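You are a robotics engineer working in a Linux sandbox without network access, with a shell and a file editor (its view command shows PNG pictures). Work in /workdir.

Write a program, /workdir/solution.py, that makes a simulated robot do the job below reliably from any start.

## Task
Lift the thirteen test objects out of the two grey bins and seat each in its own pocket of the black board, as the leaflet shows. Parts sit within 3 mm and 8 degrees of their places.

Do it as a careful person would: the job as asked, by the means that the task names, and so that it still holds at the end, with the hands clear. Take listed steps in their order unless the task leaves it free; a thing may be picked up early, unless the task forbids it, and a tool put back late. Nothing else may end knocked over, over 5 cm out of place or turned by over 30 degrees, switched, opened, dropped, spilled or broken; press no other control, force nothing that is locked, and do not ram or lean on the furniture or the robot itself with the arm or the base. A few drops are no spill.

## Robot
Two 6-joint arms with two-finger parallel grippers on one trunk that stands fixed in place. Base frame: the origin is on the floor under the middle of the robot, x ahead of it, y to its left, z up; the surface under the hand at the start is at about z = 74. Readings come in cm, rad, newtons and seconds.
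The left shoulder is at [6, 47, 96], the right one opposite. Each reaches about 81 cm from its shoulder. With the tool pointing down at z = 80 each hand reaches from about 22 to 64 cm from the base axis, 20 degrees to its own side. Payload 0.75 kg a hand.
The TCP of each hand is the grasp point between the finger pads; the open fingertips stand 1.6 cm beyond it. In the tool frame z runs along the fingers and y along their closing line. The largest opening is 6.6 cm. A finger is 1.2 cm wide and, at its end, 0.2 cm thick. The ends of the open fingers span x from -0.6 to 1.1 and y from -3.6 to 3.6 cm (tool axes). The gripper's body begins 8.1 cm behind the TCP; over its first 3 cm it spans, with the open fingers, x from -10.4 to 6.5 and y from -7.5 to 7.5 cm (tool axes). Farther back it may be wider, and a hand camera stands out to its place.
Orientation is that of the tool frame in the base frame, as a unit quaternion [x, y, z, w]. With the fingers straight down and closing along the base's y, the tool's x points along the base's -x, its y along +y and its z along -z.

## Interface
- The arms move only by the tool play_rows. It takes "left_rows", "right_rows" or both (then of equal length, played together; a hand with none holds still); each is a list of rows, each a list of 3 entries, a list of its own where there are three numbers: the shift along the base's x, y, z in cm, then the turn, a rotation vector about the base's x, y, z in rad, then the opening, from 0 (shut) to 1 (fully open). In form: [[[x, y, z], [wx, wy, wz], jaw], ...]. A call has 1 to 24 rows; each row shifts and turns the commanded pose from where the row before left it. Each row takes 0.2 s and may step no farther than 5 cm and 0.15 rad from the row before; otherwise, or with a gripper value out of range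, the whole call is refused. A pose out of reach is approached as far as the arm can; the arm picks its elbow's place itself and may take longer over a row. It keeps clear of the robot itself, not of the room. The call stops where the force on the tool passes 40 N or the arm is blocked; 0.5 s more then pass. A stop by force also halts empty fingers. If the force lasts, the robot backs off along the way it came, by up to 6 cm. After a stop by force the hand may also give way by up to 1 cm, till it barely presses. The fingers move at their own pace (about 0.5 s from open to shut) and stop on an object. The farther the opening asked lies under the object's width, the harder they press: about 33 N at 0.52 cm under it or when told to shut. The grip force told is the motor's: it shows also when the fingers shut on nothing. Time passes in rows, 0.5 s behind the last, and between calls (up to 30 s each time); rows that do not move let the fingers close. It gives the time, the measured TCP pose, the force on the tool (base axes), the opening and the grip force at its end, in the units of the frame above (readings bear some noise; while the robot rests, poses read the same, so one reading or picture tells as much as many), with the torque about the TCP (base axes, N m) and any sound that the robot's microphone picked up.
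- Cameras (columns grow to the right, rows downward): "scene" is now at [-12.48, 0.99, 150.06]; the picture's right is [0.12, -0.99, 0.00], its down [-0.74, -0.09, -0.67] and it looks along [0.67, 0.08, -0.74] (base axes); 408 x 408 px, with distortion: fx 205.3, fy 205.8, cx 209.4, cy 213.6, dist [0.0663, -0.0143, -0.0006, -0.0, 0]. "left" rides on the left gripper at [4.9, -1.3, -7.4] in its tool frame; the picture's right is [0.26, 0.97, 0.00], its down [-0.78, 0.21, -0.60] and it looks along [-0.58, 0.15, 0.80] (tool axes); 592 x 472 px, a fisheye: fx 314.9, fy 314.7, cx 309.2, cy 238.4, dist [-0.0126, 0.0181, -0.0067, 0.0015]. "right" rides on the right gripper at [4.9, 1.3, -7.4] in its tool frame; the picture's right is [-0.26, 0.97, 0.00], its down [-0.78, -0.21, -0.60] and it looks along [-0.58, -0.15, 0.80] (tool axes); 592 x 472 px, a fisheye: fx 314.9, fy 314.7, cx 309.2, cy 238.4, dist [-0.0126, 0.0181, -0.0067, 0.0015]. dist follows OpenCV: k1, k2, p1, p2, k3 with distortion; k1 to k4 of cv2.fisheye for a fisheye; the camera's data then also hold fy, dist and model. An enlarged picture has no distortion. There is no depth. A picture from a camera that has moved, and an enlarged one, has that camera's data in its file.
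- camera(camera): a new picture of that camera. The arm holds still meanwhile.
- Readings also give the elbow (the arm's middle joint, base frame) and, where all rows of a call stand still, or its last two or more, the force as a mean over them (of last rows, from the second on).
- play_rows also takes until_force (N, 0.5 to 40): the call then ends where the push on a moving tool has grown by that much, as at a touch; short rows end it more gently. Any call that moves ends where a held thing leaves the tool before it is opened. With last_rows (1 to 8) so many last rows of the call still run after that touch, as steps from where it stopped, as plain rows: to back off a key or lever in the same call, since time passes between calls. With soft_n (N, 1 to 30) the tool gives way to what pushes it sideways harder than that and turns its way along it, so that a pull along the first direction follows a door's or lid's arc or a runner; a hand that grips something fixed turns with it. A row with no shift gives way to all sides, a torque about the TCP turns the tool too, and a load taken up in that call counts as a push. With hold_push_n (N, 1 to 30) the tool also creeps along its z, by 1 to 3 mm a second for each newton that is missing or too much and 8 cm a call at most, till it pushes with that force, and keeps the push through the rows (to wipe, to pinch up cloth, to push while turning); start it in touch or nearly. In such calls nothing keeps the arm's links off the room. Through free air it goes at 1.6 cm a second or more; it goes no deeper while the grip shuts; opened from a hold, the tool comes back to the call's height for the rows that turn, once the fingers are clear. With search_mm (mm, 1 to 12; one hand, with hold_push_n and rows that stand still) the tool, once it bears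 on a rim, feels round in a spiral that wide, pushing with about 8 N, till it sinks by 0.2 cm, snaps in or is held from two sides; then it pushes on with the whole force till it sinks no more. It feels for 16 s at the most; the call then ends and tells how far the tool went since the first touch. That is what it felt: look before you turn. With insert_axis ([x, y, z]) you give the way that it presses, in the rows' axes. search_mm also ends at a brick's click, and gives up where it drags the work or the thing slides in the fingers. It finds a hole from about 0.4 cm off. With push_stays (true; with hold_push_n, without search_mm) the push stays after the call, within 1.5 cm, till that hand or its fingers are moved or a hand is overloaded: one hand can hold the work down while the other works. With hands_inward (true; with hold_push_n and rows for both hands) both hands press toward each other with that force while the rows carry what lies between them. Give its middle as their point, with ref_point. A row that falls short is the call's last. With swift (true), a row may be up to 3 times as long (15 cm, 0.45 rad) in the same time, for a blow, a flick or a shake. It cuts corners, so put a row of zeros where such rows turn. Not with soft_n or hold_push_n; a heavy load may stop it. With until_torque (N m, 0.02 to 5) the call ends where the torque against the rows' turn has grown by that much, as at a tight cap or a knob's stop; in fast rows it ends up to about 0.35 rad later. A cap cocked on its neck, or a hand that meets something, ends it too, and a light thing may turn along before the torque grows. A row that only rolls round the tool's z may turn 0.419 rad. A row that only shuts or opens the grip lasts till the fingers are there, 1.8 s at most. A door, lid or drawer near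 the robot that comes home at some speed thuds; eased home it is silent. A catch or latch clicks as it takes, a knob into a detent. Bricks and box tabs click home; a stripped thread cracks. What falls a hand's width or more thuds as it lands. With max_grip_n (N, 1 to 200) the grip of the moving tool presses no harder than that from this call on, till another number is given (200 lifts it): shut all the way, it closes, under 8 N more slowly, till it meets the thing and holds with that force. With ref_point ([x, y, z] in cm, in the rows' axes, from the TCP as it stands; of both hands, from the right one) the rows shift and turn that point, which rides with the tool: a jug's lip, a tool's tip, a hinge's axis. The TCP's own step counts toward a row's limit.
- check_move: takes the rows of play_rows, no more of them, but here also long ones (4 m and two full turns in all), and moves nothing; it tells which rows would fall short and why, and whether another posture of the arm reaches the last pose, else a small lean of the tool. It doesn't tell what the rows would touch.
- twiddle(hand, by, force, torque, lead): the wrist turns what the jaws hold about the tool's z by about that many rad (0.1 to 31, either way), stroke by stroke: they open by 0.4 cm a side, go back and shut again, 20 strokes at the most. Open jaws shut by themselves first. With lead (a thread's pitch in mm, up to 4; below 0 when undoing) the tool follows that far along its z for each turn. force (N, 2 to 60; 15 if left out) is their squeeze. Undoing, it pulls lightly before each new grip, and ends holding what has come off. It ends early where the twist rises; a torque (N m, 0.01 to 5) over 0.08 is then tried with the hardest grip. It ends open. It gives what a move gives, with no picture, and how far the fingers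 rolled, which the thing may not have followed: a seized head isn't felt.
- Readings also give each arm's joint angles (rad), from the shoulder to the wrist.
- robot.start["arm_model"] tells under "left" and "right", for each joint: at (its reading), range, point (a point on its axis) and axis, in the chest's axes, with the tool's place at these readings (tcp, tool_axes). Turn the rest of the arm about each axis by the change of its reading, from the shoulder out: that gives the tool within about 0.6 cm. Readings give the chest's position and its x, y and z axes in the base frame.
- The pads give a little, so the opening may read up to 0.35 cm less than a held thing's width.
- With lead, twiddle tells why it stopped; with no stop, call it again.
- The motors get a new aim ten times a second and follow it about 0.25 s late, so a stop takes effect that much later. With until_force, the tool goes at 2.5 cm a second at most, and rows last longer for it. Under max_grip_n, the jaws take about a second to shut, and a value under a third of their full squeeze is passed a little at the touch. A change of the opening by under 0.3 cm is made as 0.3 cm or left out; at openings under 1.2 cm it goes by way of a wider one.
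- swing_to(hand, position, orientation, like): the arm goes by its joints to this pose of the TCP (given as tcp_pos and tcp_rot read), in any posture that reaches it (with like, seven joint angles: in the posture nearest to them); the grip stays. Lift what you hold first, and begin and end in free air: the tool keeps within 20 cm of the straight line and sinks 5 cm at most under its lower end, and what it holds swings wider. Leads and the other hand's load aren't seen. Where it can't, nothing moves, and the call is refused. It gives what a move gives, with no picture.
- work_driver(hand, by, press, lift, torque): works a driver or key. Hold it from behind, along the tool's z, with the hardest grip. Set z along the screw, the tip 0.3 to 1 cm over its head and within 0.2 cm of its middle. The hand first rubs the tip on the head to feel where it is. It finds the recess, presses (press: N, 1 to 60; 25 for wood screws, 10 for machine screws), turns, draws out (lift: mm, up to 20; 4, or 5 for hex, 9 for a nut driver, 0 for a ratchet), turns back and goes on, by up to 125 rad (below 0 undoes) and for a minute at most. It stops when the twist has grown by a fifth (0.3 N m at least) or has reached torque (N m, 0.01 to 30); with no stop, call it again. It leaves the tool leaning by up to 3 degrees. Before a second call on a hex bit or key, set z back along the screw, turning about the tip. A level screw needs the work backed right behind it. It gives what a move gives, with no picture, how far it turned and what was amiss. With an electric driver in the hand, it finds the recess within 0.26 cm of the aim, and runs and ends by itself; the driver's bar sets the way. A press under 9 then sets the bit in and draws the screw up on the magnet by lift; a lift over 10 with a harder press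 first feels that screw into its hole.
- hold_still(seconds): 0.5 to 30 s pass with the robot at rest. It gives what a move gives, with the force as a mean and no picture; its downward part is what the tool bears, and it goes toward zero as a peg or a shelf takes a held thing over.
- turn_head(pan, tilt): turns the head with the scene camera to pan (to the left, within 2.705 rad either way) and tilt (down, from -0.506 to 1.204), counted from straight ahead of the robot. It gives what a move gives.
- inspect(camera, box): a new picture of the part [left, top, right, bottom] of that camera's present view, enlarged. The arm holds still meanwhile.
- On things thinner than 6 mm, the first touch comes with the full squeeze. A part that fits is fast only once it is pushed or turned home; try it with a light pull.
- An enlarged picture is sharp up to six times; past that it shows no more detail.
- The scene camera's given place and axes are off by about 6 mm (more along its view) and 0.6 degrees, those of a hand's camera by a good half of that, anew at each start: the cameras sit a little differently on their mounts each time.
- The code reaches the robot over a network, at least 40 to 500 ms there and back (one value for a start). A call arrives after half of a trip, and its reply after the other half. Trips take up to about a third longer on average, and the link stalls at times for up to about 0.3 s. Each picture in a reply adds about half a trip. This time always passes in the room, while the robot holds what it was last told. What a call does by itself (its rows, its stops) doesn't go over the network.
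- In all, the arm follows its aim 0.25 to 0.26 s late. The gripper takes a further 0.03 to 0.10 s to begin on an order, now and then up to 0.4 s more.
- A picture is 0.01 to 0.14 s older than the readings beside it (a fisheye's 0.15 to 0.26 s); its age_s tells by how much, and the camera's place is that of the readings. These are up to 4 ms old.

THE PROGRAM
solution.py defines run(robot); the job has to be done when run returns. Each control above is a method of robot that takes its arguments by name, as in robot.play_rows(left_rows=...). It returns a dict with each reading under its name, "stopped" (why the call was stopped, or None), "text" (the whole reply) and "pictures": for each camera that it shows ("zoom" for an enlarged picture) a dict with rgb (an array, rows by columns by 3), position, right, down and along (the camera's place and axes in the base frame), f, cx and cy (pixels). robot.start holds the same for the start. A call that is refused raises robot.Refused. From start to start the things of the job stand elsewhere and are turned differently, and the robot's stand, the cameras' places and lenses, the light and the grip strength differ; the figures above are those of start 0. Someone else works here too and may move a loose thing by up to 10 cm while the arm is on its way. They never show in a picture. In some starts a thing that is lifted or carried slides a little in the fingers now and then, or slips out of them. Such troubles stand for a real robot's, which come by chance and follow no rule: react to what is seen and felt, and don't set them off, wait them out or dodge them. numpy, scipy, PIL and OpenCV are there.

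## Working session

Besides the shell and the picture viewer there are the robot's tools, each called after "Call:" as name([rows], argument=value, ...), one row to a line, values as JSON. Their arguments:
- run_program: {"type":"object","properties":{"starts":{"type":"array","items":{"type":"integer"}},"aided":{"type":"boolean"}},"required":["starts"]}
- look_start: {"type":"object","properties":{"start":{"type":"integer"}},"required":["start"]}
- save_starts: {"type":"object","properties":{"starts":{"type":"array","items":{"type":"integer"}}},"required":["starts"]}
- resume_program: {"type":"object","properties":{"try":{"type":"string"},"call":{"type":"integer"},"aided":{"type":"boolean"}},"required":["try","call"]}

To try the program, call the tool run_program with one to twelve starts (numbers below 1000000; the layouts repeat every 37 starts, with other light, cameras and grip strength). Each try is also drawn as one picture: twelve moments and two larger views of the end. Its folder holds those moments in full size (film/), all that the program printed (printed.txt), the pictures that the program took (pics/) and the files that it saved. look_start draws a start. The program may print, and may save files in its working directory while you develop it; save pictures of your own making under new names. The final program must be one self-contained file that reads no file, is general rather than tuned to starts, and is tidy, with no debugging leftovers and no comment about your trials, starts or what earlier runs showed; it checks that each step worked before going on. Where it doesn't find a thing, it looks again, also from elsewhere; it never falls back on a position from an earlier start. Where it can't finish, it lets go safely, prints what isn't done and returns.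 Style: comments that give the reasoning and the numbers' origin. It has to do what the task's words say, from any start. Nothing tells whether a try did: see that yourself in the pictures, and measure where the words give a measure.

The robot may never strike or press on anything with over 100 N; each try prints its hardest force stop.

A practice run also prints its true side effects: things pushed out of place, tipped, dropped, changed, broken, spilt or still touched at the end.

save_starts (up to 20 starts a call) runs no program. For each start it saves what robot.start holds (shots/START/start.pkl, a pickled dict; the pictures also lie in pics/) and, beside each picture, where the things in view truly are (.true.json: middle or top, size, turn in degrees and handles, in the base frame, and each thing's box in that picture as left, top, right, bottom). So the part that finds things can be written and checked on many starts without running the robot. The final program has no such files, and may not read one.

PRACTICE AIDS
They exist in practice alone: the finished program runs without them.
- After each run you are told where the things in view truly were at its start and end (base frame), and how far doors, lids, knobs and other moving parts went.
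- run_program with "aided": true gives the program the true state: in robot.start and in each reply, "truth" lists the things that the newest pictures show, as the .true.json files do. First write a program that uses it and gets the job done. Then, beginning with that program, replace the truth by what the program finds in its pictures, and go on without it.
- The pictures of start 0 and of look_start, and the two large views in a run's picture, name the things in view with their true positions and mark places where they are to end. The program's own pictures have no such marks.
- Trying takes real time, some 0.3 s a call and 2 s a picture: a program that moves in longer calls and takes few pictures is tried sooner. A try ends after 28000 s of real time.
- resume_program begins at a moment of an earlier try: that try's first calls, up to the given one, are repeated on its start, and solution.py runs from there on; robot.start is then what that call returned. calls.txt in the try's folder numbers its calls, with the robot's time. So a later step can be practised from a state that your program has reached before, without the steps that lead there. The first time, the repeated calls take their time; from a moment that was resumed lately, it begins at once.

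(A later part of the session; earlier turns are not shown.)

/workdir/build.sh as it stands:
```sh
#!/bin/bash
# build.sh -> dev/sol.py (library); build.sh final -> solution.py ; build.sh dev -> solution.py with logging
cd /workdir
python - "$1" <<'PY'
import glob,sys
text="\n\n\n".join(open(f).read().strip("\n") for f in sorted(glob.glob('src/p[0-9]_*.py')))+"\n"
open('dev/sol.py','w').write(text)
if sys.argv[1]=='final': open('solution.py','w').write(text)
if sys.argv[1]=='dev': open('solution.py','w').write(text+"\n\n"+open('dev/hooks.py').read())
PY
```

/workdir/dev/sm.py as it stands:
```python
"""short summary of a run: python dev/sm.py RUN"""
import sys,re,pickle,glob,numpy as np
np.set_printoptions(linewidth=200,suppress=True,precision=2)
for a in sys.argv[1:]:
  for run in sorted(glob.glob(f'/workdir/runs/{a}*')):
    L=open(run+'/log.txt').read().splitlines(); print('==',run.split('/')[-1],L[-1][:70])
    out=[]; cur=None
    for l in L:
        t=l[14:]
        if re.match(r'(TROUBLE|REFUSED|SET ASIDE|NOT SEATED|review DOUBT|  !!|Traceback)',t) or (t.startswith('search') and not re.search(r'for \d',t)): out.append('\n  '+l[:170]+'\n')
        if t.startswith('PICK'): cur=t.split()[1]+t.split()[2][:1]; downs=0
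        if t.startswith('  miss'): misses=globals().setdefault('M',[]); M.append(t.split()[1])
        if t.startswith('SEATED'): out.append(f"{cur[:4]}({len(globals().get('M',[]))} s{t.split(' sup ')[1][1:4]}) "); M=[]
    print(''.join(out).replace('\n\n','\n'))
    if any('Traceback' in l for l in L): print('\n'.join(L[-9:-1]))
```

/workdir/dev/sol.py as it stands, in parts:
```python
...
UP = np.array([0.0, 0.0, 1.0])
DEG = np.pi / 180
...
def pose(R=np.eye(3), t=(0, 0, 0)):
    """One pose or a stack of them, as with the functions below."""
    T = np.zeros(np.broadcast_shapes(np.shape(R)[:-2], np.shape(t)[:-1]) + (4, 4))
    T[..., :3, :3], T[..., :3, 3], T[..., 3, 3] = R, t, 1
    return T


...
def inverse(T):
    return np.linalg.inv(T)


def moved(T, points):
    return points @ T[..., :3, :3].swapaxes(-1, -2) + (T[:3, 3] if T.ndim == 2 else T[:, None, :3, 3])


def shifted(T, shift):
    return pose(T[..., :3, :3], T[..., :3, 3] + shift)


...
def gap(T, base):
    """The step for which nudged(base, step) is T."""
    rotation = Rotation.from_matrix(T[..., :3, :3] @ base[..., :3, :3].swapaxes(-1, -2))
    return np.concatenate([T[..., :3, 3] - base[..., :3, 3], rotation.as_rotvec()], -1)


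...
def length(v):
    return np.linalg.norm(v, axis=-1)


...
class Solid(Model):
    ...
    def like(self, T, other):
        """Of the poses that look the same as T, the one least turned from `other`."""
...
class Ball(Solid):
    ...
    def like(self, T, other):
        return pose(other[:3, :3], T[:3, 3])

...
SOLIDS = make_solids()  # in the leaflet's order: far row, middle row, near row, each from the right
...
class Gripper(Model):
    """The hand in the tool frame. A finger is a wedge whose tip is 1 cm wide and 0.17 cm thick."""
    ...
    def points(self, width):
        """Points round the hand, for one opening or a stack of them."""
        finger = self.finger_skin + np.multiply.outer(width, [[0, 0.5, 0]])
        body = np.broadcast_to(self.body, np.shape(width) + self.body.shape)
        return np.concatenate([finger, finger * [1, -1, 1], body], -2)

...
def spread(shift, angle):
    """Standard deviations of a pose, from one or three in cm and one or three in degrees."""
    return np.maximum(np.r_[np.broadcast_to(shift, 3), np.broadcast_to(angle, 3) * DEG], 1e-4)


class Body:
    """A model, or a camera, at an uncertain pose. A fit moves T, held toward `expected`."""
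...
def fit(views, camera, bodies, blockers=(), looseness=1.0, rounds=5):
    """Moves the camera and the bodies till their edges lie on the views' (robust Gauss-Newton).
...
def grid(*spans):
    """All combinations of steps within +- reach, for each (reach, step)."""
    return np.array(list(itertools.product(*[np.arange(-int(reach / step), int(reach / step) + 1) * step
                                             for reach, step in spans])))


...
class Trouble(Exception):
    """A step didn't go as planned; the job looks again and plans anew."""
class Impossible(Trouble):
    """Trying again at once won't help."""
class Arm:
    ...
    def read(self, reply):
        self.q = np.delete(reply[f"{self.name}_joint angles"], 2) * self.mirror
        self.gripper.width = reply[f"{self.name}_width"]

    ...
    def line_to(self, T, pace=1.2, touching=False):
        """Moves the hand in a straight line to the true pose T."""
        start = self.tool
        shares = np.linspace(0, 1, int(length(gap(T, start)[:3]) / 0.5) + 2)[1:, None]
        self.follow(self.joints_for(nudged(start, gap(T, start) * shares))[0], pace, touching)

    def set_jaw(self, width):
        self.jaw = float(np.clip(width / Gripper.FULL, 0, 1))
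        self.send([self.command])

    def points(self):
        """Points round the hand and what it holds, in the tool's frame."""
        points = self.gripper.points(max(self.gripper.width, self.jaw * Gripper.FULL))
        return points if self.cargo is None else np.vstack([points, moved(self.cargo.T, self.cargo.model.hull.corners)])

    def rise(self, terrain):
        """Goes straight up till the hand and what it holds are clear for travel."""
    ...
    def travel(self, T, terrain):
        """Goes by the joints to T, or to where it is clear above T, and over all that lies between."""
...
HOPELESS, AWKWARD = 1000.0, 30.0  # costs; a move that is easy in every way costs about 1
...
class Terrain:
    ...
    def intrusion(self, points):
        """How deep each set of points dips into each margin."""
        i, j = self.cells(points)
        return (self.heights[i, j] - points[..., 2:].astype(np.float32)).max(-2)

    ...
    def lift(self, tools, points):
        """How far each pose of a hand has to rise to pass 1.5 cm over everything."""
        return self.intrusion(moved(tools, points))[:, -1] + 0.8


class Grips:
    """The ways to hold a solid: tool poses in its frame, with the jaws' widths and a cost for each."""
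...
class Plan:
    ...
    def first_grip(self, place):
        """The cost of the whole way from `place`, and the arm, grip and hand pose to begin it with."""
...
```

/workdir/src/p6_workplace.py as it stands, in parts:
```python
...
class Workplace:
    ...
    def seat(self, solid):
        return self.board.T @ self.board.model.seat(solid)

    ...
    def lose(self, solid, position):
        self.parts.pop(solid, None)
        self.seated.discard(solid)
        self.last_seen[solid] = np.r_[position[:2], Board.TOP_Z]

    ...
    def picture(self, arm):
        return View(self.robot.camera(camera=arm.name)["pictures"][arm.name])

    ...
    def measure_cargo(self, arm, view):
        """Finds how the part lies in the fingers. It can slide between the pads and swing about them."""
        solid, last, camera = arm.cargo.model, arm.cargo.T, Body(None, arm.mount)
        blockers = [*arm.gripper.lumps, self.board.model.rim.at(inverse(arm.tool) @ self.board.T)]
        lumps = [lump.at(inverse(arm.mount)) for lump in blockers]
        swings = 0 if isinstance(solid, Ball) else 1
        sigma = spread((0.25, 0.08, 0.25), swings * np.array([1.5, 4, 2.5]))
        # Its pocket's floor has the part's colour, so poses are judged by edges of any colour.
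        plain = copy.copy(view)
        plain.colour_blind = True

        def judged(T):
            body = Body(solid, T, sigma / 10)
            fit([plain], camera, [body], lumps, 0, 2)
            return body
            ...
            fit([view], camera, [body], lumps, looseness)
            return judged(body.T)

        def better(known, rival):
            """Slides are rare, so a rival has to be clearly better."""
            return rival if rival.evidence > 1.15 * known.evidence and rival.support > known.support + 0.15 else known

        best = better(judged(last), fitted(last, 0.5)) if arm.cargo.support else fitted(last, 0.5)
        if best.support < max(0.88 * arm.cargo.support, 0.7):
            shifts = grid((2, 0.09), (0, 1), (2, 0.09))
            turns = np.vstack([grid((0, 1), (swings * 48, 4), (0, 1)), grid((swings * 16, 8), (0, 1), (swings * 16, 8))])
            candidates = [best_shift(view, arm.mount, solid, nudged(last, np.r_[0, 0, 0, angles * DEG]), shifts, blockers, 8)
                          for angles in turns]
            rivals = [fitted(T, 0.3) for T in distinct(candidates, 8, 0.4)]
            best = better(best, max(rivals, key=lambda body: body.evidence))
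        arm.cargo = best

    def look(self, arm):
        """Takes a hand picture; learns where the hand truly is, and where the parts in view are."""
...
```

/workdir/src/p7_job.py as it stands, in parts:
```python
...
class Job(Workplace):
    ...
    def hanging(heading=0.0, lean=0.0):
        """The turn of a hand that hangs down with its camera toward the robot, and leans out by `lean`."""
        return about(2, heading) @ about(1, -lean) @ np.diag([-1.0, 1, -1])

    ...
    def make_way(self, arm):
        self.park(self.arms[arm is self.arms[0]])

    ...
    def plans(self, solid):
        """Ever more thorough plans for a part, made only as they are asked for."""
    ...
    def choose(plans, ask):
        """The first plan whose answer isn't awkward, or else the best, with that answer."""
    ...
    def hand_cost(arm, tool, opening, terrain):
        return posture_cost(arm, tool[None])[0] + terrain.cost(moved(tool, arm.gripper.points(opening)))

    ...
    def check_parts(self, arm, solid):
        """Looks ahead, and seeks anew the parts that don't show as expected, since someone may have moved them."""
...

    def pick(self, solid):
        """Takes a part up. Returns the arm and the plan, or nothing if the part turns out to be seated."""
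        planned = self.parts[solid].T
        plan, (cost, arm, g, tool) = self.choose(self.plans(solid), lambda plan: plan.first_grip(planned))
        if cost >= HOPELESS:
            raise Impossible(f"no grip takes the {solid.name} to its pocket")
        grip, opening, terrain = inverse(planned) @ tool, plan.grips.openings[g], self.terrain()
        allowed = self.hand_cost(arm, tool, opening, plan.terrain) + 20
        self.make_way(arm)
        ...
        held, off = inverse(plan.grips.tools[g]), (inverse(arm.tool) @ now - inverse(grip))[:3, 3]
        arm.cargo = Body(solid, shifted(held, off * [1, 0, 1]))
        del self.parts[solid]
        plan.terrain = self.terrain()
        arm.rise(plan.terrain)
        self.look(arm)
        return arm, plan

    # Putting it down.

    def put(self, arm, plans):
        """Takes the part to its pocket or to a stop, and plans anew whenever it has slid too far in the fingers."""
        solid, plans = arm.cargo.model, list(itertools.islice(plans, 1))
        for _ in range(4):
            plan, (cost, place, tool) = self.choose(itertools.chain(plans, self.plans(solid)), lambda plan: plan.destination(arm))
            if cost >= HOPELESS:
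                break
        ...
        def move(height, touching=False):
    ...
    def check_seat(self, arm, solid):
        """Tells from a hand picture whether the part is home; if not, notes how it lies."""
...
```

```bash
cd /workdir && cp -r src /workdir/dev/src_ctx5 && python - <<'PY'
p='src/p6_workplace.py'; s=open(p).read()
old=s[s.index("        sigma = spread((0.25, 0.08, 0.25), swings * np.array([1.5, 4, 2.5]))"):s.index("        if best.support < max(0.88 * arm.cargo.support, 0.7):")]
new='''        loose = spread((0.25, 0.08, 0.25), swings * np.array([1.5, 4, 2.5]))
        picked = spread((0.06, 0.05, 0.06), swings * np.array([1.5, 1.5, 2]))  # how well a pick tells the pose
        # Its pocket's floor has the part's colour, so poses are judged by edges of any colour.
        plain = copy.copy(view)
        plain.colour_blind = True

        def judged(T):
            body = Body(solid, T, loose / 10)
            fit([plain], camera, [body], lumps, 0, 2)
            return body

        def fitted(T, sigma, looseness):
            body = Body(solid, T, sigma)
            fit([view], camera, [body], lumps, looseness)
            return judged(body.T)

        def better(known, rival):
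            """Slides are rare, so a rival has to be clearly better."""
            return rival if rival.evidence > 1.15 * known.evidence and rival.support > known.support + 0.15 else known

        best = better(judged(last) if arm.cargo.support else fitted(last, picked, 2), fitted(last, loose, 0.5))
'''
s=s.replace(old,new).replace("rivals = [fitted(T, 0.3) for T","rivals = [fitted(T, loose, 0.3) for T")
open(p,'w').write(s)

p='src/p7_job.py'; s=open(p).read()
old=s[s.index("    def pick(self, solid):"):s.index("    # Putting it down.")]
new='''    def straddle(self, arm, solid, tool, opening):
        """Lowers the open fingers round a part, looking before each move. Returns False if it turns out to be seated."""
        planned, terrain = self.parts[solid].T, self.terrain()
        grip, allowed = inverse(planned) @ tool, self.hand_cost(arm, tool, opening, self.terrain([solid])) + 20
        self.make_way(arm)
        arm.rise(terrain)
        arm.jaw = opening / Gripper.FULL
        # The first look is from back along the fingers, which keeps the part in the picture.
        arm.travel(tool @ pose(t=(0, 0, -4)), terrain)
        if length(planned[:3, 3] - self.seat(solid)[:3, 3]) < 0.6 and self.check_seat(arm, solid):
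            return False
        for height in (terrain.lift(tool[None], arm.points())[0] - 0.8, 1.0, 0):
            self.check_parts(arm, solid)
            now, terrain = solid.like(self.parts[solid].T, planned), self.terrain([solid])
            # Where the fingertips would graze something, the grip may be up to 0.25 cm shallower.
            tool = now @ grip
            tool = shifted(tool, UP * np.clip(terrain.intrusion(moved(tool, arm.gripper.points(opening)))[0], 0, 0.25))
            if length(gap(now, planned) * [1, 1, 1, 4, 4, 4]) > 1.5 or self.hand_cost(arm, tool, opening, terrain) > allowed:
                raise Trouble(f"the grip planned for the {solid.name} no longer suits")
            arm.line_to(shifted(tool, UP * height))
        if length(gap(arm.tool, tool)[:3]) > 0.25:
            arm.line_to(tool, touching=True)
        return True

    def draw_out(self, solid):
        """Draws a part that leaves no room for a grip 2.5 cm aside, with one fingertip just behind its top."""
        corners, around, others = moved(self.parts[solid].T, solid.hull.corners), self.terrain(), self.terrain([solid])
        middle = np.r_[corners[:, :2].mean(0), min(corners[:, 2].min() + 2.8, corners[:, 2].max() - 0.6)]
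        options = []
        for arm, side, angles in itertools.product(self.arms, (1, -1), grid((180, 10), (30, 15)) * DEG):
            R = self.hanging(*angles)
            way = side * R[:, 1]
            tip = middle + way * (((corners - middle) @ way).min() - 0.4)
            tool = pose(R, tip) @ pose(t=(-Gripper.PAD[0], side * Gripper.FULL / 2, -Gripper.TIP_Z))
            cost = (self.hand_cost(arm, tool, Gripper.FULL, around) + others.cost(corners + 2.5 * way + 0.8 * UP)
                    + self.hand_cost(arm, shifted(tool, 2.9 * way), Gripper.FULL, others))
            options.append((cost, arm, tool, way))
        cost, arm, tool, way = min(options, key=lambda option: option[0])
        if cost < HOPELESS and self.straddle(arm, solid, tool, Gripper.FULL):
            self.lose(solid, middle + 2.5 * way)
            arm.line_to(shifted(arm.tool, 2.9 * way), 0.3, touching=True)
            arm.rise(around)

    def pick(self, solid):
        """Takes a part up. Returns the arm and the plan, or nothing if the part turns out to be seated."""
        planned = self.parts[solid].T
        plan, (cost, arm, g, tool) = self.choose(self.plans(solid), lambda plan: plan.first_grip(planned))
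        if cost >= HOPELESS:
            if plan.direct.min() < HOPELESS:
                self.draw_out(solid)
            raise Impossible(f"no grip takes the {solid.name} to its pocket")
        opening = plan.grips.openings[g]
        if not self.straddle(arm, solid, tool, opening):
            return None
        arm.set_jaw(0)
        # The pads give, so the opening reads up to 0.35 cm less than the part's width.
        if not -0.7 < arm.gripper.width - plan.grips.widths[g] < 0.4:
            arm.set_jaw(opening)
            raise Trouble(f"the fingers didn't close on the {solid.name} as expected")
        # Closing centres the part and squares it with the pads.
        off = (inverse(arm.tool) @ self.parts.pop(solid).T - inverse(tool) @ planned)[:3, 3]
        arm.cargo = Body(solid, shifted(inverse(plan.grips.tools[g]), off * [1, 0, 1]))
        plan.terrain = self.terrain()
        arm.rise(plan.terrain)
        self.look(arm)
        return arm, plan

'''
s=s.replace(old,new)
open(p,'w').write(s)
PY
./build.sh && cat dev/pl1.py | head -50; cat dev/c5.py; grep -n "ball" runs/020_start16/log.txt | head -20
```

```text
from vl import *
import glob,json
class Fake:
    def __init__(s,i): s.start=pickle.load(open(f'/workdir/shots/{i}/start.pkl','rb'))
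Y0=[5,5,0,10,5,5,-5,10,5,5,5,-5]
def desc(arm,T):
    q,sp=arm.joints_for(T); return '%s l%3.0f sp%4.1f q2 %.3f'%(arm.name[0],np.degrees(np.arcsin(-T[2,0])),sp,q[1])
def make(i):
    job=Job(Fake(i))
    t=json.load(open(glob.glob(f'/workdir/shots/{i}/pics/*scene.true.json')[0])); t=t if isinstance(t,list) else t.get('things',t)
    job.parts={BY[x['name']]:placed(BY[x['name']],truth_pose(x),LEVEL) for x in t if x['name'] in BY}
    B=flat_pose(60 if i==10 else 55,Y0[i],75.8,-90*DEG); job.board=Body(Board(),B); job.seated=job.board.model.filled
    job.bins=[Body(Bin(),B@pose(t=(sg*Bin.OFFSET,0,Bin.FLOOR_Z-Board.TOP_Z))) for sg in(-1,1)]
    return job
def route(job,s):
    txt=''; t0=time.time()
    for k in range(4):
        plan,(c,arm,g,T)=job.choose(job.plans(s),lambda p:p.first_grip(job.parts[s].T))
        if c>=HOPELESS: txt+=' HOPELESS'; break
        arm.cargo=Body(s,inverse(plan.grips.tools[g])); arm.gripper.width=plan.grips.widths[g]
        c2,place,T2=plan.destination(arm); is_seat=length(place[:2,3]-job.seat(s)[:2,3])<2
        txt+=' | %.0f w%.1f g%.0f %s'%(c,plan.grips.widths[g],plan.grips.costs[g],desc(arm,T))+(' -> %.0f %s t%.0f'%(c2,desc(arm,T2),np.degrees(np.arccos(min(abs(place[2,2]),1)))) if is_seat else ' z%.1f'%place[2,2])
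        job.parts[s]=placed(s,place,LEVEL); arm.cargo=None
        if is_seat: break
    return '%-8s %.0fs'%(s.name[:8],time.time()-t0)+txt
if __name__=='__main__':
  for i in map(int,sys.argv[1:]):
    job=make(i); print('== layout',i)
    for s in SOLIDS:
        print(route(job,s)); job.parts[s]=Body(s,job.seat(s)); job.seated.add(s)
"""replay carries with the current measure_cargo; prints steps >0.15 and end drift"""
from s1 import *
import collections
def short(n): return n.split()[0][:4] if not n.startswith(('test','wood')) else n.split()[1][:4]
sup=collections.defaultdict(list)
for run in sys.argv[1:]:
    D=[d for d in pickle.load(open(f'/workdir/runs/{run}/data.pkl','rb')) if d['kind']=='look' and d['cargo0']]
    for d in D:
        name,T0,sup0=d['cargo0']; s=BY[name]
        job=restore(d['state']); arm=job.arms[d['arm']=='right']; arm.mount=d['mount']; arm.gripper.width=d['width']; arm.true=lambda q,T=d['after']:T
        v=View(dec(d['pic']))
        def err(T,ref): return np.abs(moved(s.like(T,ref),s.hull.corners)-moved(ref,s.hull.corners)).max()
        if sup0==0: cur=Body(s,T0)
        arm.cargo=cur; job.measure_cargo(arm,v); new=arm.cargo; e=err(new.T,cur.T); sup[short(name)].append(new.support)
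        if e>(0.15 if sup0 else 0.4) or new.support<0.65: print(run[4:],d['n'],short(name),'first'*int(sup0==0),f'sup {cur.support:.2f}->{new.support:.2f} by {e:.2f}',(d['after'][:3,:3]@gap(new.T,cur.T)[:3]).round(2))
        cur=new
print({k:np.percentile(v,[0,10,50]).round(2).tolist() for k,v in sup.items()})
213:[ 206  444.9] PICK wooden ball cost 1000.9 w 4.2 right at [43.32 49.07 77.26] lean 60 q [ 1.36  1.23  0.68 -1.15  1.25  1.74] spare -40.0
214:[ 206  444.9] PICK wooden ball cost 1000.9 w 4.2 right at [43.32 49.07 77.26] lean 60 q [ 1.36  1.23  0.68 -1.15  1.25  1.74] spare -40.0
215:[ 206  444.9] PICK wooden ball cost 1000.9 w 4.2 right at [43.32 49.07 77.26] lean 60 q [ 1.36  1.23  0.68 -1.15  1.25  1.74] spare -40.0
216:[ 206  444.9] TROUBLE no grip takes the wooden ball to its pocket
342:[ 326  707.0] PICK wooden ball cost 1000.9 w 4.2 right at [43.32 49.07 77.26] lean 60 q [ 1.36  1.23  0.68 -1.15  1.25  1.74] spare -40.0
343:[ 326  707.0] PICK wooden ball cost 1000.9 w 4.2 right at [43.32 49.07 77.26] lean 60 q [ 1.36  1.23  0.68 -1.15  1.25  1.74] spare -40.0
344:[ 326  707.0] PICK wooden ball cost 1000.9 w 4.2 right at [43.32 49.07 77.26] lean 60 q [ 1.36  1.23  0.68 -1.15  1.25  1.74] spare -40.0
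345:[ 326  707.0] TROUBLE no grip takes the wooden ball to its pocket
472:[ 430  910.4] PICK wooden ball cost 1000.9 w 4.2 right at [43.52 48.89 77.24] lean 60 q [ 1.36  1.23  0.68 -1.15  1.25  1.74] spare -39.9
473:[ 430  910.4] PICK wooden ball cost 862.0 w 4.2 left at [44.35 49.04 77.81] lean 5 q [-0.01  0.46  1.97  0.17  0.68 -0.97] spare 21.9
474:[ 430  910.4] PICK wooden ball cost 862.0 w 4.2 left at [44.35 49.04 77.81] lean 5 q [-0.01  0.46  1.97  0.17  0.68 -0.97] spare 21.9
477:[ 432  917.3] TROUBLE the grip planned for the wooden ball no longer suits
478:[ 432  917.3] PICK wooden ball cost 1000.9 w 4.2 right at [43.5  49.05 77.25] lean 60 q [ 1.36  1.23  0.68 -1.15  1.25  1.74] spare -40.0
479:[ 432  917.3] PICK wooden ball cost 1000.9 w 4.2 right at [43.5  49.05 77.25] lean 60 q [ 1.36  1.23  0.68 -1.15  1.25  1.74] spare -40.0
480:[ 432  917.3] PICK wooden ball cost 1000.9 w 4.2 right at [43.5  49.05 77.25] lean 60 q [ 1.36  1.23  0.68 -1.15  1.25  1.74] spare -40.0
481:[ 432  917.3] TROUBLE no grip takes the wooden ball to its pocket
482:[ 432  917.3] PICK wooden ball cost 1000.9 w 4.2 right at [43.5  49.05 77.25] lean 60 q [ 1.36  1.23  0.68 -1.15  1.25  1.74] spare -40.0
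483:[ 432  917.3] PICK wooden ball cost 1000.9 w 4.2 right at [43.5  49.05 77.25] lean 60 q [ 1.36  1.23  0.68 -1.15  1.25  1.74] spare -40.0
484:[ 432  917.3] PICK wooden ball cost 1000.9 w 4.2 right at [43.5  49.05 77.25] lean 60 q [ 1.36  1.23  0.68 -1.15  1.25  1.74] spare -40.0
485:[ 432  917.3] TROUBLE no grip takes the wooden ball to its pocket
```

```bash
cd /workdir && cat > dev/tweak.py <<'EOF'
Grips.WAYS = Grips.WAYS[:2]
ROWS = [[s for s in SOLIDS if s.name == "wooden ball"]]
EOF
./build.sh dev && cd dev && time python c5.py 020_start12 020_start13 020_start14
```

```text
start12 90 t-sh  sup 0.94->0.89 by 0.18 [-0.04 -0.02 -0.08]
start12 161 rubb  sup 0.78->0.98 by 0.28 [ 0.05  0.23 -0.15]
start13 17 oval  sup 0.95->0.86 by 0.40 [ 0.04  0.06 -0.05]
start13 23 oval  sup 0.93->0.91 by 0.20 [-0.05 -0.03  0.02]
start13 75 bar  sup 0.98->0.99 by 0.40 [-0.03 -0.   -0.39]
start13 141 rubb first sup 0.00->0.64 by 0.21 [-0.    0.09  0.19]
start13 148 rubb  sup 0.89->1.00 by 0.25 [ 0.1  -0.07 -0.03]
start14 35 tria  sup 0.96->0.93 by 0.24 [-0.13  0.1  -0.08]
start14 142 hexa  sup 0.90->0.79 by 0.43 [-0.07  0.03 -0.41]
{'oval': [0.82, 0.87, 0.93], 'tria': [0.86, 0.87, 0.9], 'smal': [0.87, 0.9, 0.96], 'cros': [0.77, 0.79, 0.88], 'bar': [0.91, 0.93, 0.98], 'ball': [0.89, 0.94, 0.97], 't-sh': [0.79, 0.86, 0.89], 'spoo': [0.89, 0.92, 1.0], 'cube': [0.87, 0.91, 0.97], 'rubb': [0.64, 0.72, 0.8], 'hexa': [0.79, 0.83, 0.89], 'half': [0.81, 0.83, 0.88], 'stee': [0.84, 0.88, 0.96]}
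real	0m18.437s
user	0m18.575s
sys	0m0.490s
```

Call:
run_program(starts=[16], aided=true)

```text
start 16: the program ran to its end; ended at 131 s after 62 calls; force stops 0; side effects: none; picture: runs/021_start16/film.png
truly, at the start (base frame, cm): cross block middle [62.7, -31.2, 76.0], turned 74.0 degrees; small skittle middle [59.7, 47.4, 77.6], turned -80.0 degrees; triangle block middle [48.8, -27.4, 76.0], turned -177.0 degrees; oval block middle [51.7, 32.2, 75.9], turned -87.0 degrees; test cube middle [54.5, -28.2, 76.0], turned 9.0 degrees; wooden spool middle [47.6, -36.0, 76.6], turned -138.0 degrees; t-shaped block middle [59.0, 34.2, 76.0], turned -82.0 degrees; wooden ball middle [44.9, 48.6, 76.5], turned -6.0 degrees; test bar middle [53.7, -19.5, 75.9], turned 146.0 degrees; steel cylinder middle [52.6, 41.0, 76.8], turned 27.0 degrees; half-round block middle [62.2, 40.1, 76.0], turned 25.0 degrees; hexagon block middle [51.3, 47.5, 76.1], turned -130.0 degrees; rubber slab middle [55.4, -36.6, 75.8], turned -49.0 degrees
truly, at the end (base frame, cm): cross block middle [62.7, -31.2, 76.0], turned 74.0 degrees; small skittle middle [59.7, 47.4, 77.6], turned -80.0 degrees; triangle block middle [48.8, -27.4, 76.0], turned -177.0 degrees; oval block middle [51.7, 32.2, 75.9], turned -87.0 degrees; test cube middle [54.5, -28.2, 76.0], turned 9.0 degrees; wooden spool middle [47.6, -36.0, 76.6], turned -138.0 degrees; t-shaped block middle [59.0, 34.2, 76.0], turned -82.0 degrees; wooden ball middle [55.0, -2.1, 76.7], turned -37.0 degrees; test bar middle [53.7, -19.5, 75.9], turned 146.0 degrees; steel cylinder middle [52.6, 41.0, 76.8], turned 27.0 degrees; half-round block middle [62.2, 40.1, 76.0], turned 25.0 degrees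; hexagon block middle [54.1, 46.2, 76.1], turned -131.0 degrees; rubber slab middle [55.4, -36.6, 75.8], turned -49.0 degrees
Not done: the oval block isn't in its pocket.
Not done: the triangle block isn't in its pocket.
Not done: the small skittle isn't in its pocket.
Not done: the cross block isn't in its pocket.
Not done: the test bar isn't in its pocket.
Not done: the t-shaped block isn't in its pocket.
Not done: the wooden spool isn't in its pocket.
Not done: the test cube isn't in its pocket.
Not done: the rubber slab isn't in its pocket.
Not done: the hexagon block isn't in its pocket.
Not done: the half-round block isn't in its pocket.
Not done: the steel cylinder isn't in its pocket.
```

```bash
cd /workdir && cut -c1-200 runs/021_start16/log.txt | sed -n '10,75p'
```

```text
[  19   40.1]   move l by [ 17.4  -24.58  -7.94] err [-0.01 -0.01  0.14 -0.09  0.07  0.15] dq [ 1 -1 -3 -2  5 -1] F [-7.1, 3.9, 0.1] w 6.6
[  20   40.1]   look 5 l jump [-0.74  0.22  0.31 -2.92  0.79  1.28]  | boa90 bin68 ova88 bal95 t-s93 hal91 ste100 | 0.7s
[  21   45.4]   move l by [ 5.61 -8.33 -7.48] err [-0.01  0.09 -0.04 -0.02 -0.14  0.06] dq [ 1 -1  5  3 -6 -2] F [-2.7, 2.1, 2.2] w 6.6
[  22   45.4]   look 6 l jump [ 0.07  0.32  0.01 -0.14 -1.23  1.54]  | boa81 bin93 ova97 t-s82 hal81 | 0.3s
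[  22   45.4] PICK wooden ball cost 1000.9 w 4.2 right at [43.49 49.12 77.25] lean 60 q [ 1.36  1.23  0.68 -1.14  1.24  1.73] spare -39.9
[  22   45.4] PICK wooden ball cost 1000.9 w 4.2 right at [43.49 49.12 77.25] lean 60 q [ 1.36  1.23  0.68 -1.14  1.24  1.73] spare -39.9
[  22   45.4] PICK wooden ball cost 1000.9 w 4.2 right at [43.49 49.12 77.25] lean 60 q [ 1.36  1.23  0.68 -1.14  1.24  1.73] spare -39.9
[  23   53.9]   move l by [-2.22 26.32 -2.24] err [-0.06  0.02  0.13  0.12 -0.06  0.01] dq [-1 -4  2  3  2 -2] F [4.1, -1.9, 0.4] w 6.6
[  24   53.9]   look 7 l jump [-0.14  0.3   0.05 -0.3   0.29 -0.35]  | bin59 bal99 t-s56 hal92 hex85 ste96 | 0.2s
[  25   57.5]   move l by [ 0.87  0.34 -3.55] err [-0.03 -0.02  0.11  0.03  0.08 -0.16] dq [-1 -3  0 -2  4  5] F [-4.0, 0.5, 3.1] w 6.6
[  26   57.5]   look 8 l jump [-0.06 -0.02 -0.09  0.05 -0.15  0.29]  | bin60 bal99 hal77 hex89 ste96 | 0.2s
[  27   60.2]   move l by [ 0.08 -0.06 -0.89] err [ 0.06  0.13  0.1   0.16 -0.23  0.03] dq [ 2 -2  0  6 -1 -4] F [-1.4, -0.2, 3.7] w 6.6
[  28   60.2]   look 9 l jump [ 0.02 -0.07 -0.02 -0.11 -0.1   0.05]  | bin60 bal99 hex84 ste100 | 0.1s
[  29   63.1]   move l by [-0.08 -0.07 -1.08] err [ 0.17 -0.04  0.12  0.01 -0.57 -0.07] dq [-1 -3  1  7 -7 -8] F [3.2, 0.4, 4.3] w 6.6
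[  30   66.7]   move l by [ 2.2  -1.87 -0.01] err [-0.14  0.08 -0.15 -0.42  0.21  0.02] dq [  5   0   5 -11  -6  12] F [-10.8, 2.8, 2.3] w 6.6
[  31   69.8]   move l by [-0.02  0.02  3.09] err [-0.23 -0.28 -0.39 -0.26  0.63 -0.41] dq [-5  7  3 -9 -2  9] F [0.6, -0.3, -7.8] w 6.6
[  31   69.8] TROUBLE no grip takes the wooden ball to its pocket
[  32   74.5]   move l by [-3.76  1.36  8.03] err [-0.12  0.13 -0.16  0.02  0.44  0.02] dq [3 4 1 0 3 3] F [1.4, -0.1, -7.7] w 6.6
[  33   74.5]   look 10 l jump [ 0.06 -0.08 -0.   -0.46 -0.52 -0.1 ]  | bin77 ova99 hal91 hex72 ste90 sma76 | 0.3s
[  33   74.5] search 11 0.1s for wooden ball () False [('wooden b', [46.2, 47.5, 76.5], 1.0)] 13
[  33   74.5] PICK wooden ball cost 2.8 w 4.2 left at [46.4  47.54 77.51] lean 5 q [-0.02  0.49  1.92  0.07  0.65 -0.03] spare 20.6
[  34   79.0]   move l by [ 2.99 -0.09 -5.54] err [-0.03 -0.09 -0.14  0.04  0.33 -0.33] dq [-2  5 -2  0  3  4] F [-1.9, 0.4, 1.0] w 5.7
[  35   79.0]   look 12 l jump [ 0.04  0.06  0.1   0.09 -0.01  0.1 ]  | bin80 ova93 hal94 hex85 sma82 bal99 | 0.2s
[  36   82.5]   move l by [ 0.33 -0.03 -3.42] err [ 0.09  0.12  0.12 -0.15  0.08  0.26] dq [ 4  0 -6 -4  7  3] F [1.9, 0.2, 4.5] w 5.7
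[  37   82.5]   look 13 l jump [-0.01 -0.02 -0.02 -0.04 -0.02 -0.23]  | bin70 ova99 hal96 hex5 sma76 bal99 | 0.2s
[  37   82.5] search 14 0.6s for hexagon block ()  [('hexagon ', [53.4, 46.6, 76.1], 1.0)] 13
[  38   86.3]   move l by [-0.09 -0.07 -2.18] err [ 0.03 -0.19  0.13 -0.17 -0.11  0.14] dq [-3 -3  0 -4  2 -3] F [3.5, 0.3, 4.0] w 5.7
[  39   86.3]   look 15 l jump [-0.03  0.08  0.    0.07  0.07  0.1 ]  | bin69 ova99 hal95 hex88 sma85 bal99 | 0.2s
[  40   88.9]   move l by [-0.    0.08 -1.12] err [-0.01  0.    0.07 -0.03  0.08  0.26] dq [ 0 -1 -1 -1  4 -4] F [0.5, -0.3, 4.5] w 5.7
[  41   90.5]   jaw l 0.00 -> 4.03 grip 22.9
[  42   93.3]   move l by [-0.    0.02  1.61] err [-0.03  0.03 -0.13  0.06  0.22 -0.07] dq [ 0  4 -1  1  1  1] F [2.6, 0.5, -8.5] w 4.03
[  43   93.3]   look 16 l jump [ 0.   -0.04 -0.03 -0.09  0.05 -0.06] cargo sup 0.99 d [-0.01  0.01  0.    0.    0.    0.  ] est-true [-0.66  0.44  0.07] tilt 62 | bin70 ova99 hex94 sma88 | 0.2s
[  43   93.3]  dest [54.44 -1.58 77.03] tilt 0 cost 1.5 left at [54.22 -1.33 78.  ] lean 35 q [-0.78  1.11  0.8  -0.04  0.63  0.14] spare 1.8
[  45  102.1]   move l by [  7.49 -48.99   0.95] err [ 0.14  0.09 -0.13  0.16  0.07  0.1 ] dq [ 2  6 -9  1  6  0] F [-17.1, 16.3, 2.6] w 4.03
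[  46  102.1]   look 17 l jump [ 0.03  0.12 -0.17  0.04 -0.22  0.28] cargo sup 0.94 d [ 0.01 -0.   -0.    0.   -0.    0.  ] est-true [-0.49  0.34 -0.04] tilt 40 | boa88 bin54 | 0.2s
[  47  104.4]   move l by [-0.16 -0.22 -0.19] err [ 0.05  0.04 -0.09  0.09  0.09 -0.17] dq [ 2  4 -5 -4  4  7] F [-15.3, 16.5, 2.7] w 4.03
[  48  104.4]   look 18 l jump [-0.01 -0.03  0.03 -0.09 -0.03  0.  ] cargo sup 0.95 d [ 0.  0. -0.  0. -0.  0.] est-true [-0.52  0.33  0.  ] tilt 40 | boa91 bin56 | 0.2s
[  49  107.1]   move l by [-0.04 -0.01 -0.64] err [-0.16  0.1  -0.37  0.42  0.47  0.01] dq [-1  5 -1  0  7 -1] F [-14.3, 15.7, 4.1] w 4.03
[  50  107.1]   look 19 l jump [-0.06  0.03 -0.16  0.18  0.21 -0.02] cargo sup 0.92 d [-0.   -0.   -0.01 -0.    0.   -0.  ] est-true [-0.5   0.35  0.04] tilt 40 | boa89 bin54 | 0.2s
[  50  107.1]   miss 0.27 up 0.61 [-0.24  0.13  0.61  0.    0.    0.  ]
[  51  110.6]   move l by [ 0.22 -0.13  0.47] err [-0.08 -0.11 -0.04 -0.12 -0.   -0.3 ] dq [-1  1  0 -6 -2  8] F [15.3, -16.9, -8.3] w 4.03
[  52  110.6]   look 20 l jump [ 0.09  0.04  0.06  0.01 -0.13  0.07] cargo sup 0.94 d [-0. -0.  0. -0. -0. -0.] est-true [-0.54  0.35  0.03] tilt 40 | boa92 bin55 | 0.3s
[  52  110.6]   miss 0.07 up 1.10 [ 0.02 -0.07  1.1   0.    0.    0.  ]
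[  53  114.6]   move l by [-0.02  0.07 -1.09] err [ 0.04  0.16  0.05 -0.08 -0.07  0.16] dq [ 2 -7 13  0 -8 -1] F [-3.8, 4.4, 5.0] w 4.03
[  54  114.6]   look 21 l jump [-0.09 -0.05 -0.04 -0.07  0.05 -0.08] cargo sup 0.95 d [ 0.01 -0.   -0.01  0.   -0.    0.  ] est-true [-0.51  0.34  0.04] tilt 40 | boa88 bin43 | 0.2s
[  54  114.6]   miss 0.13 up 0.01 [-0.06  0.12  0.01  0.    0.    0.  ]
[  55  116.2]   jaw l 5.13 -> 5.13 grip 0.0
[  56  119.7]   move l by [0.02 0.03 4.27] err [ 0.09 -0.06  0.03 -0.16 -0.06  0.1 ] dq [ 0  3 -7  0  1 -2] F [11.9, -12.1, -6.4] w 5.13
[  57  119.7]   look 22 l jump [ 0.   -0.04  0.12 -0.24 -0.09 -0.01]  | boa83 bin60 tri89 bal96 | 0.3s
[  57  119.7] SEATED wooden ball sup 0.89 off [ 0.04 -0.05 -0.03  0.    0.    0.  ] ([55.0, -2.1, 76.7], -37.0, 49)
[  59  130.3]   move l by [-30.07  55.92  19.76] err [ 0.08 -0.04 -0.03  0.07 -0.16 -0.25] dq [-3  0  1  0 -4  1] F [7.2, 0.7, 1.1] w 5.13
[  60  130.3] review ok wooden ball sup 0.97 off [ 0.05 -0.05 -0.05  0.    0.    0.  ] 
[  61  130.3] review ok wooden ball sup 0.99 off [ 0.05 -0.05 -0.04  0.    0.    0.  ] 
[  62  130.3] review ok wooden ball sup 0.97 off [ 0.05 -0.05 -0.05  0.    0.    0.  ] 
[  62  130.3] END real 86s in calls 70s
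```

```bash
cd /workdir && rm dev/tweak.py && ./build.sh dev
```

```text
(no output)
```

Call:
run_program(starts=[53,18,19,20,21,22])

```text
start 53: the program ran to its end; ended at 976 s after 486 calls; force stops 0; side effects: none; picture: runs/022_start53/film.png
truly, at the start (base frame, cm): cross block middle [62.7, -31.2, 76.0], turned 74.0 degrees; small skittle middle [59.7, 47.4, 77.6], turned -80.0 degrees; triangle block middle [48.8, -27.4, 76.0], turned -177.0 degrees; oval block middle [51.7, 32.2, 75.9], turned -87.0 degrees; test cube middle [54.5, -28.2, 76.0], turned 9.0 degrees; wooden spool middle [47.6, -36.0, 76.6], turned -138.0 degrees; t-shaped block middle [59.0, 34.2, 76.0], turned -82.0 degrees; wooden ball middle [44.9, 48.6, 76.5], turned -6.0 degrees; test bar middle [53.7, -19.5, 75.9], turned 146.0 degrees; steel cylinder middle [52.6, 41.0, 76.8], turned 27.0 degrees; half-round block middle [62.2, 40.1, 76.0], turned 25.0 degrees; hexagon block middle [51.3, 47.5, 76.1], turned -130.0 degrees; rubber slab middle [55.4, -36.6, 75.8], turned -49.0 degrees
truly, at the end (base frame, cm): cross block middle [61.9, 15.6, 76.2], turned -90.0 degrees; small skittle middle [62.0, 8.5, 77.8], turned -161.0 degrees; triangle block middle [61.6, 0.9, 76.2], turned 149.0 degrees; oval block middle [62.0, -5.5, 76.1], turned -92.0 degrees; test cube middle [55.0, 18.9, 76.2], turned 0.0 degrees; wooden spool middle [55.0, 12.0, 76.8], turned -149.0 degrees; t-shaped block middle [54.2, 5.0, 76.2], turned -90.0 degrees; wooden ball middle [55.1, -2.1, 76.7], turned -118.0 degrees; test bar middle [54.9, -9.1, 76.1], turned 90.0 degrees; steel cylinder middle [48.0, 15.6, 77.0], turned 28.0 degrees; half-round block middle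 [48.1, 8.4, 76.2], turned -90.0 degrees; hexagon block middle [48.0, 1.5, 76.3], turned 90.0 degrees; rubber slab middle [48.0, -5.6, 76.0], turned 90.0 degrees
All thirteen parts are seated.

start 18: the program ran to its end; ended at 993 s after 461 calls; force stops 0; side effects: none; picture: runs/022_start18/film.png
truly, at the start (base frame, cm): cross block middle [65.0, -36.4, 76.0], turned 98.0 degrees; small skittle middle [55.9, 40.8, 77.6], turned 152.0 degrees; triangle block middle [50.9, -32.1, 76.0], turned -168.0 degrees; oval block middle [49.5, 38.2, 75.9], turned -47.0 degrees; test cube middle [63.2, -23.6, 76.0], turned -118.0 degrees; wooden spool middle [56.4, -25.8, 76.6], turned -180.0 degrees; t-shaped block middle [52.4, 31.0, 76.0], turned -142.0 degrees; wooden ball middle [65.8, 47.0, 76.5], turned 38.0 degrees; test bar middle [48.8, -19.6, 75.9], turned -172.0 degrees; steel cylinder middle [64.4, 39.0, 76.8], turned -144.0 degrees; half-round block middle [58.9, 34.4, 76.0], turned 102.0 degrees; hexagon block middle [51.8, 48.1, 76.1], turned 69.0 degrees; rubber slab middle [57.9, -34.5, 75.8], turned -89.0 degrees
truly, at the end (base frame, cm): cross block middle [62.0, 15.5, 76.2], turned -90.0 degrees; small skittle middle [62.0, 8.5, 77.8], turned 163.0 degrees; triangle block middle [61.6, 1.0, 76.2], turned 150.0 degrees; oval block middle [62.1, -5.5, 76.1], turned -89.0 degrees; test cube middle [55.0, 19.0, 76.2], turned 0.0 degrees; wooden spool middle [55.0, 12.0, 76.8], turned -98.0 degrees; t-shaped block middle [54.1, 5.1, 76.2], turned -90.0 degrees; wooden ball middle [55.0, -2.0, 76.7], turned -145.0 degrees; test bar middle [54.9, -9.1, 76.1], turned 90.0 degrees; steel cylinder middle [48.0, 15.5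, 77.0], turned -92.0 degrees; half-round block middle [48.1, 8.5, 76.2], turned -89.0 degrees; hexagon block middle [48.1, 1.6, 76.3], turned -30.0 degrees; rubber slab middle [48.0, -5.5, 76.0], turned -90.0 degrees
All thirteen parts are seated.

start 19: the program ran to its end; ended at 1048 s after 466 calls; force stops 0; side effects: none; picture: runs/022_start19/film.png
truly, at the start (base frame, cm): cross block middle [59.8, -33.7, 76.0], turned -127.0 degrees; small skittle middle [63.1, 45.5, 77.6], turned -119.0 degrees; triangle block middle [49.6, -29.7, 76.0], turned -68.0 degrees; oval block middle [51.6, 40.1, 75.9], turned -175.0 degrees; test cube middle [56.0, -20.6, 76.0], turned -161.0 degrees; wooden spool middle [65.1, -19.4, 76.6], turned -92.0 degrees; t-shaped block middle [57.1, 31.4, 76.0], turned 99.0 degrees; wooden ball middle [51.5, 48.4, 76.5], turned -24.0 degrees; test bar middle [47.5, -22.1, 75.9], turned -31.0 degrees; steel cylinder middle [51.7, 34.6, 76.8], turned 32.0 degrees; half-round block middle [58.7, 38.1, 76.0], turned -152.0 degrees; hexagon block middle [45.6, 41.3, 76.1], turned 88.0 degrees; rubber slab middle [47.4, -37.7, 75.8], turned 63.0 degrees
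truly, at the end (base frame, cm): cross block middle [62.0, 15.5, 76.2], turned 91.0 degrees; small skittle middle [62.0, 8.6, 77.8], turned 172.0 degrees; triangle block middle [62.7, 1.5, 76.2], turned -89.0 degrees; oval block middle [62.0, -5.5, 76.1], turned 91.0 degrees; test cube middle [55.0, 19.0, 76.2], turned 0.0 degrees; wooden spool middle [55.0, 12.1, 76.8], turned -53.0 degrees; t-shaped block middle [54.3, 5.1, 76.2], turned -90.0 degrees; wooden ball middle [55.1, -1.9, 76.7], turned -152.0 degrees; test bar middle [55.1, -8.9, 76.1], turned 90.0 degrees; steel cylinder middle [48.0, 15.5, 77.0], turned 115.0 degrees; half-round block middle [48.1, 8.5, 76.2], turned -91.0 degrees; hexagon block middle [48.0, 1.5, 76.3], turned 29.0 degrees; rubber slab middle [48.1, -5.4, 76.0], turned 90.0 degrees
All thirteen parts are seated.

start 20: the program ran to its end; ended at 1004 s after 487 calls; force stops 0; side effects: none; picture: runs/022_start20/film.png
truly, at the start (base frame, cm): cross block middle [62.1, -37.1, 76.0], turned -67.0 degrees; small skittle middle [63.5, 34.8, 77.6], turned 2.0 degrees; triangle block middle [48.3, -45.7, 76.0], turned 35.0 degrees; oval block middle [47.6, 35.3, 75.9], turned 108.0 degrees; test cube middle [55.5, -37.6, 76.0], turned 155.0 degrees; wooden spool middle [47.6, -31.0, 76.6], turned 128.0 degrees; t-shaped block middle [57.7, 23.1, 76.0], turned -156.0 degrees; wooden ball middle [53.7, 30.4, 76.5], turned -93.0 degrees; test bar middle [56.7, -31.2, 75.9], turned -3.0 degrees; steel cylinder middle [64.3, 22.4, 76.8], turned -109.0 degrees; half-round block middle [47.7, 23.1, 76.0], turned -107.0 degrees; hexagon block middle [53.4, 36.4, 76.1], turned 3.0 degrees; rubber slab middle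 [57.8, -44.2, 75.8], turned -172.0 degrees
truly, at the end (base frame, cm): cross block middle [62.0, 5.4, 76.2], turned -90.0 degrees; small skittle middle [62.0, -1.5, 77.8], turned 45.0 degrees; triangle block middle [61.8, -9.1, 76.2], turned 150.0 degrees; oval block middle [61.9, -15.5, 76.1], turned -88.0 degrees; test cube middle [55.1, 9.0, 76.2], turned 1.0 degrees; wooden spool middle [55.0, 1.9, 76.8], turned 78.0 degrees; t-shaped block middle [54.2, -5.0, 76.2], turned -91.0 degrees; wooden ball middle [55.0, -12.1, 76.7], turned -135.0 degrees; test bar middle [55.0, -19.0, 76.1], turned 91.0 degrees; steel cylinder middle [48.0, 5.5, 77.0], turned -146.0 degrees; half-round block middle [48.2, -1.5, 76.2], turned -89.0 degrees; hexagon block middle [48.0, -8.5, 76.3], turned -90.0 degrees; rubber slab middle [47.9, -15.6, 76.0], turned -90.0 degrees
All thirteen parts are seated.

start 21: the program ran to its end; ended at 1128 s after 502 calls; force stops 0; side effects: none; picture: runs/022_start21/film.png
truly, at the start (base frame, cm): cross block middle [61.4, -34.2, 76.0], turned -5.0 degrees; small skittle middle [46.6, 20.1, 77.6], turned 16.0 degrees; triangle block middle [54.6, -37.5, 76.0], turned -126.0 degrees; oval block middle [52.8, 35.4, 75.9], turned 9.0 degrees; test cube middle [61.5, -45.6, 76.0], turned -84.0 degrees; wooden spool middle [46.3, -45.7, 76.6], turned -148.0 degrees; t-shaped block middle [52.7, 20.9, 76.0], turned 133.0 degrees; wooden ball middle [59.1, 28.5, 76.5], turned 162.0 degrees; test bar middle [51.9, -30.8, 75.9], turned -20.0 degrees; steel cylinder middle [50.0, 27.2, 76.8], turned 102.0 degrees; half-round block middle [62.8, 21.3, 76.0], turned -53.0 degrees; hexagon block middle [60.1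, 35.5, 76.1], turned 150.0 degrees; rubber slab middle [66.0, -42.6, 75.8], turned 101.0 degrees
truly, at the end (base frame, cm): cross block middle [62.0, 5.5, 76.2], turned 91.0 degrees; small skittle middle [62.0, -1.4, 77.8], turned -26.0 degrees; triangle block middle [61.7, -9.0, 76.2], turned 150.0 degrees; oval block middle [62.0, -15.5, 76.1], turned -89.0 degrees; test cube middle [55.1, 9.0, 76.2], turned 90.0 degrees; wooden spool middle [55.0, 2.0, 76.8], turned -12.0 degrees; t-shaped block middle [54.2, -4.9, 76.2], turned -90.0 degrees; wooden ball middle [54.9, -12.1, 76.7], turned 85.0 degrees; test bar middle [55.0, -18.9, 76.1], turned 90.0 degrees; steel cylinder middle [47.9, 5.5, 77.0], turned 92.0 degrees; half-round block middle [48.1, -1.5, 76.2], turned -91.0 degrees; hexagon block middle [48.0, -8.5, 76.3], turned -151.0 degrees; rubber slab middle [48.0, -15.6, 76.0], turned 89.0 degrees
All thirteen parts are seated.

start 22: the program ran to its end; ended at 1036 s after 451 calls; force stops 0; side effects: none; picture: runs/022_start22/film.png
truly, at the start (base frame, cm): cross block middle [63.4, -32.1, 76.0], turned -45.0 degrees; small skittle middle [57.5, 31.2, 77.6], turned 41.0 degrees; triangle block middle [47.7, -33.5, 76.0], turned 25.0 degrees; oval block middle [46.8, 33.7, 75.9], turned -5.0 degrees; test cube middle [55.9, -32.9, 76.0], turned -131.0 degrees; wooden spool middle [45.3, -40.8, 76.6], turned 172.0 degrees; t-shaped block middle [47.8, 27.1, 76.0], turned 28.0 degrees; wooden ball middle [65.5, 42.0, 76.5], turned 65.0 degrees; test bar middle [46.5, -27.0, 75.9], turned 178.0 degrees; steel cylinder middle [58.7, 26.2, 76.8], turned 35.0 degrees; half-round block middle [65.0, 34.3, 76.0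], turned -82.0 degrees; hexagon block middle [48.8, 41.9, 76.1], turned -5.0 degrees; rubber slab middle [62.3, -39.7, 75.8], turned -124.0 degrees
truly, at the end (base frame, cm): cross block middle [62.1, 10.4, 76.2], turned 0.0 degrees; small skittle middle [62.0, 3.5, 77.8], turned 80.0 degrees; triangle block middle [61.7, -4.0, 76.2], turned 149.0 degrees; oval block middle [62.0, -10.5, 76.1], turned -90.0 degrees; test cube middle [54.9, 14.1, 76.2], turned 0.0 degrees; wooden spool middle [55.0, 7.1, 76.8], turned -89.0 degrees; t-shaped block middle [54.2, 0.0, 76.2], turned -90.0 degrees; wooden ball middle [54.8, -7.0, 76.7], turned 33.0 degrees; test bar middle [55.0, -14.0, 76.1], turned -90.0 degrees; steel cylinder middle [48.0, 10.5, 77.0], turned 5.0 degrees; half-round block middle [48.1, 3.5, 76.2], turned -89.0 degrees; hexagon block middle [48.0, -3.5, 76.3], turned -88.0 degrees; rubber slab middle [47.9, -10.6, 76.0], turned -90.0 degrees
All thirteen parts are seated.
```

```bash
cd /workdir && python dev/sm.py 022
```

```text
== 022_start18 [ 461  992.8] END real 733s in calls 646s

  [   8    5.6] search 3 0.2s for steel cylinder ()  [('steel cy', [64.1, 40.5, 76.8], 1.0)] 13
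oval(2 s.99) tria(3 s.95) smal(2 s.00) cros(3 s.96) test(2 s.99) wood(2 s.00) t-sh(2 s.87) wood(2 s.00) test(2 s.99) rubb(4 s.00) hexa(5 s.86) half(2 s.90) stee(2 s.00) 
== 022_start19 [ 466 1047.7] END real 796s in calls 693s
oval(3 s.95) tria(2 s.95) smal(5 s.00) cros(3 s.98) test(2 s.99) wood(4 s.88) t-sh(2 s.84) wood(2 s.00) test(2 s.99) 
  [ 369  837.9] search 129 14.6s for rubber slab ()  [('rubber s', [47.4, -38.4, 75.8], 1.0)] 13
rubb(4 s.99) hexa(2 s.92) half(2 s.93) stee(2 s.00) 
== 022_start20 [ 487 1004.0] END real 763s in calls 672s

  [   8    5.4] search 3 0.2s for steel cylinder ()  [('steel cy', [62.9, 24.0, 76.8], 1.0)] 13
oval(5 s.99) tria(2 s.96) smal(2 s.99) cros(2 s.95) test(3 s.98) wood(4 s.87) t-sh(3 s.91) wood(2 s.00) test(4 s.99) rubb(2 s.99) hexa(5 s.94) half(2 s.81) stee(4 s.91) 
== 022_start21 [ 502 1127.7] END real 848s in calls 750s
oval(2 s.98) tria(4 s.98) smal(3 s.00) cros(2 s.93) test(3 s.98) wood(4 s.00) t-sh(2 s.92) wood(2 s.00) test(2 s.99) rubb(4 s.98) hexa(11 s.94) half(2 s.71) 
  [ 497 1112.4] NOT SEATED steel cylinder sup 0.86 off [-0.02 -0.1  -0.39  4.51  2.58 -0.  ] 
stee(3 s.00) 
== 022_start22 [ 451 1035.3] END real 772s in calls 682s
oval(2 s.99) 
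  [  69  162.8] search 24 1.3s for triangle block ()  [('triangle', [52.6, -40.8, 76.0], 1.0)] 13
  [  69  162.8] TROUBLE the grip planned for the triangle block no longer suits
tria(2 s.97) smal(2 s.95) cros(2 s.89) test(4 s.99) wood(2 s.00) t-sh(3 s.86) wood(5 s.00) test(2 s.97) rubb(5 s.00) hexa(3 s.96) half(2 s.80) stee(4 s.00) 
== 022_start53 [ 486  975.5] END real 783s in calls 677s
oval(2 s.93) tria(3 s.93) smal(8 s.00) cros(3 s.90) test(3 s.99) wood(2 s.85) t-sh(2 s.84) wood(8 s.00) test(3 s.99) 
  [ 388  787.2] search 139 14.7s for rubber slab ()  [] 13
rubb(3 s.00) hexa(2 s.93) half(2 s.87) stee(4 s.00) 
```

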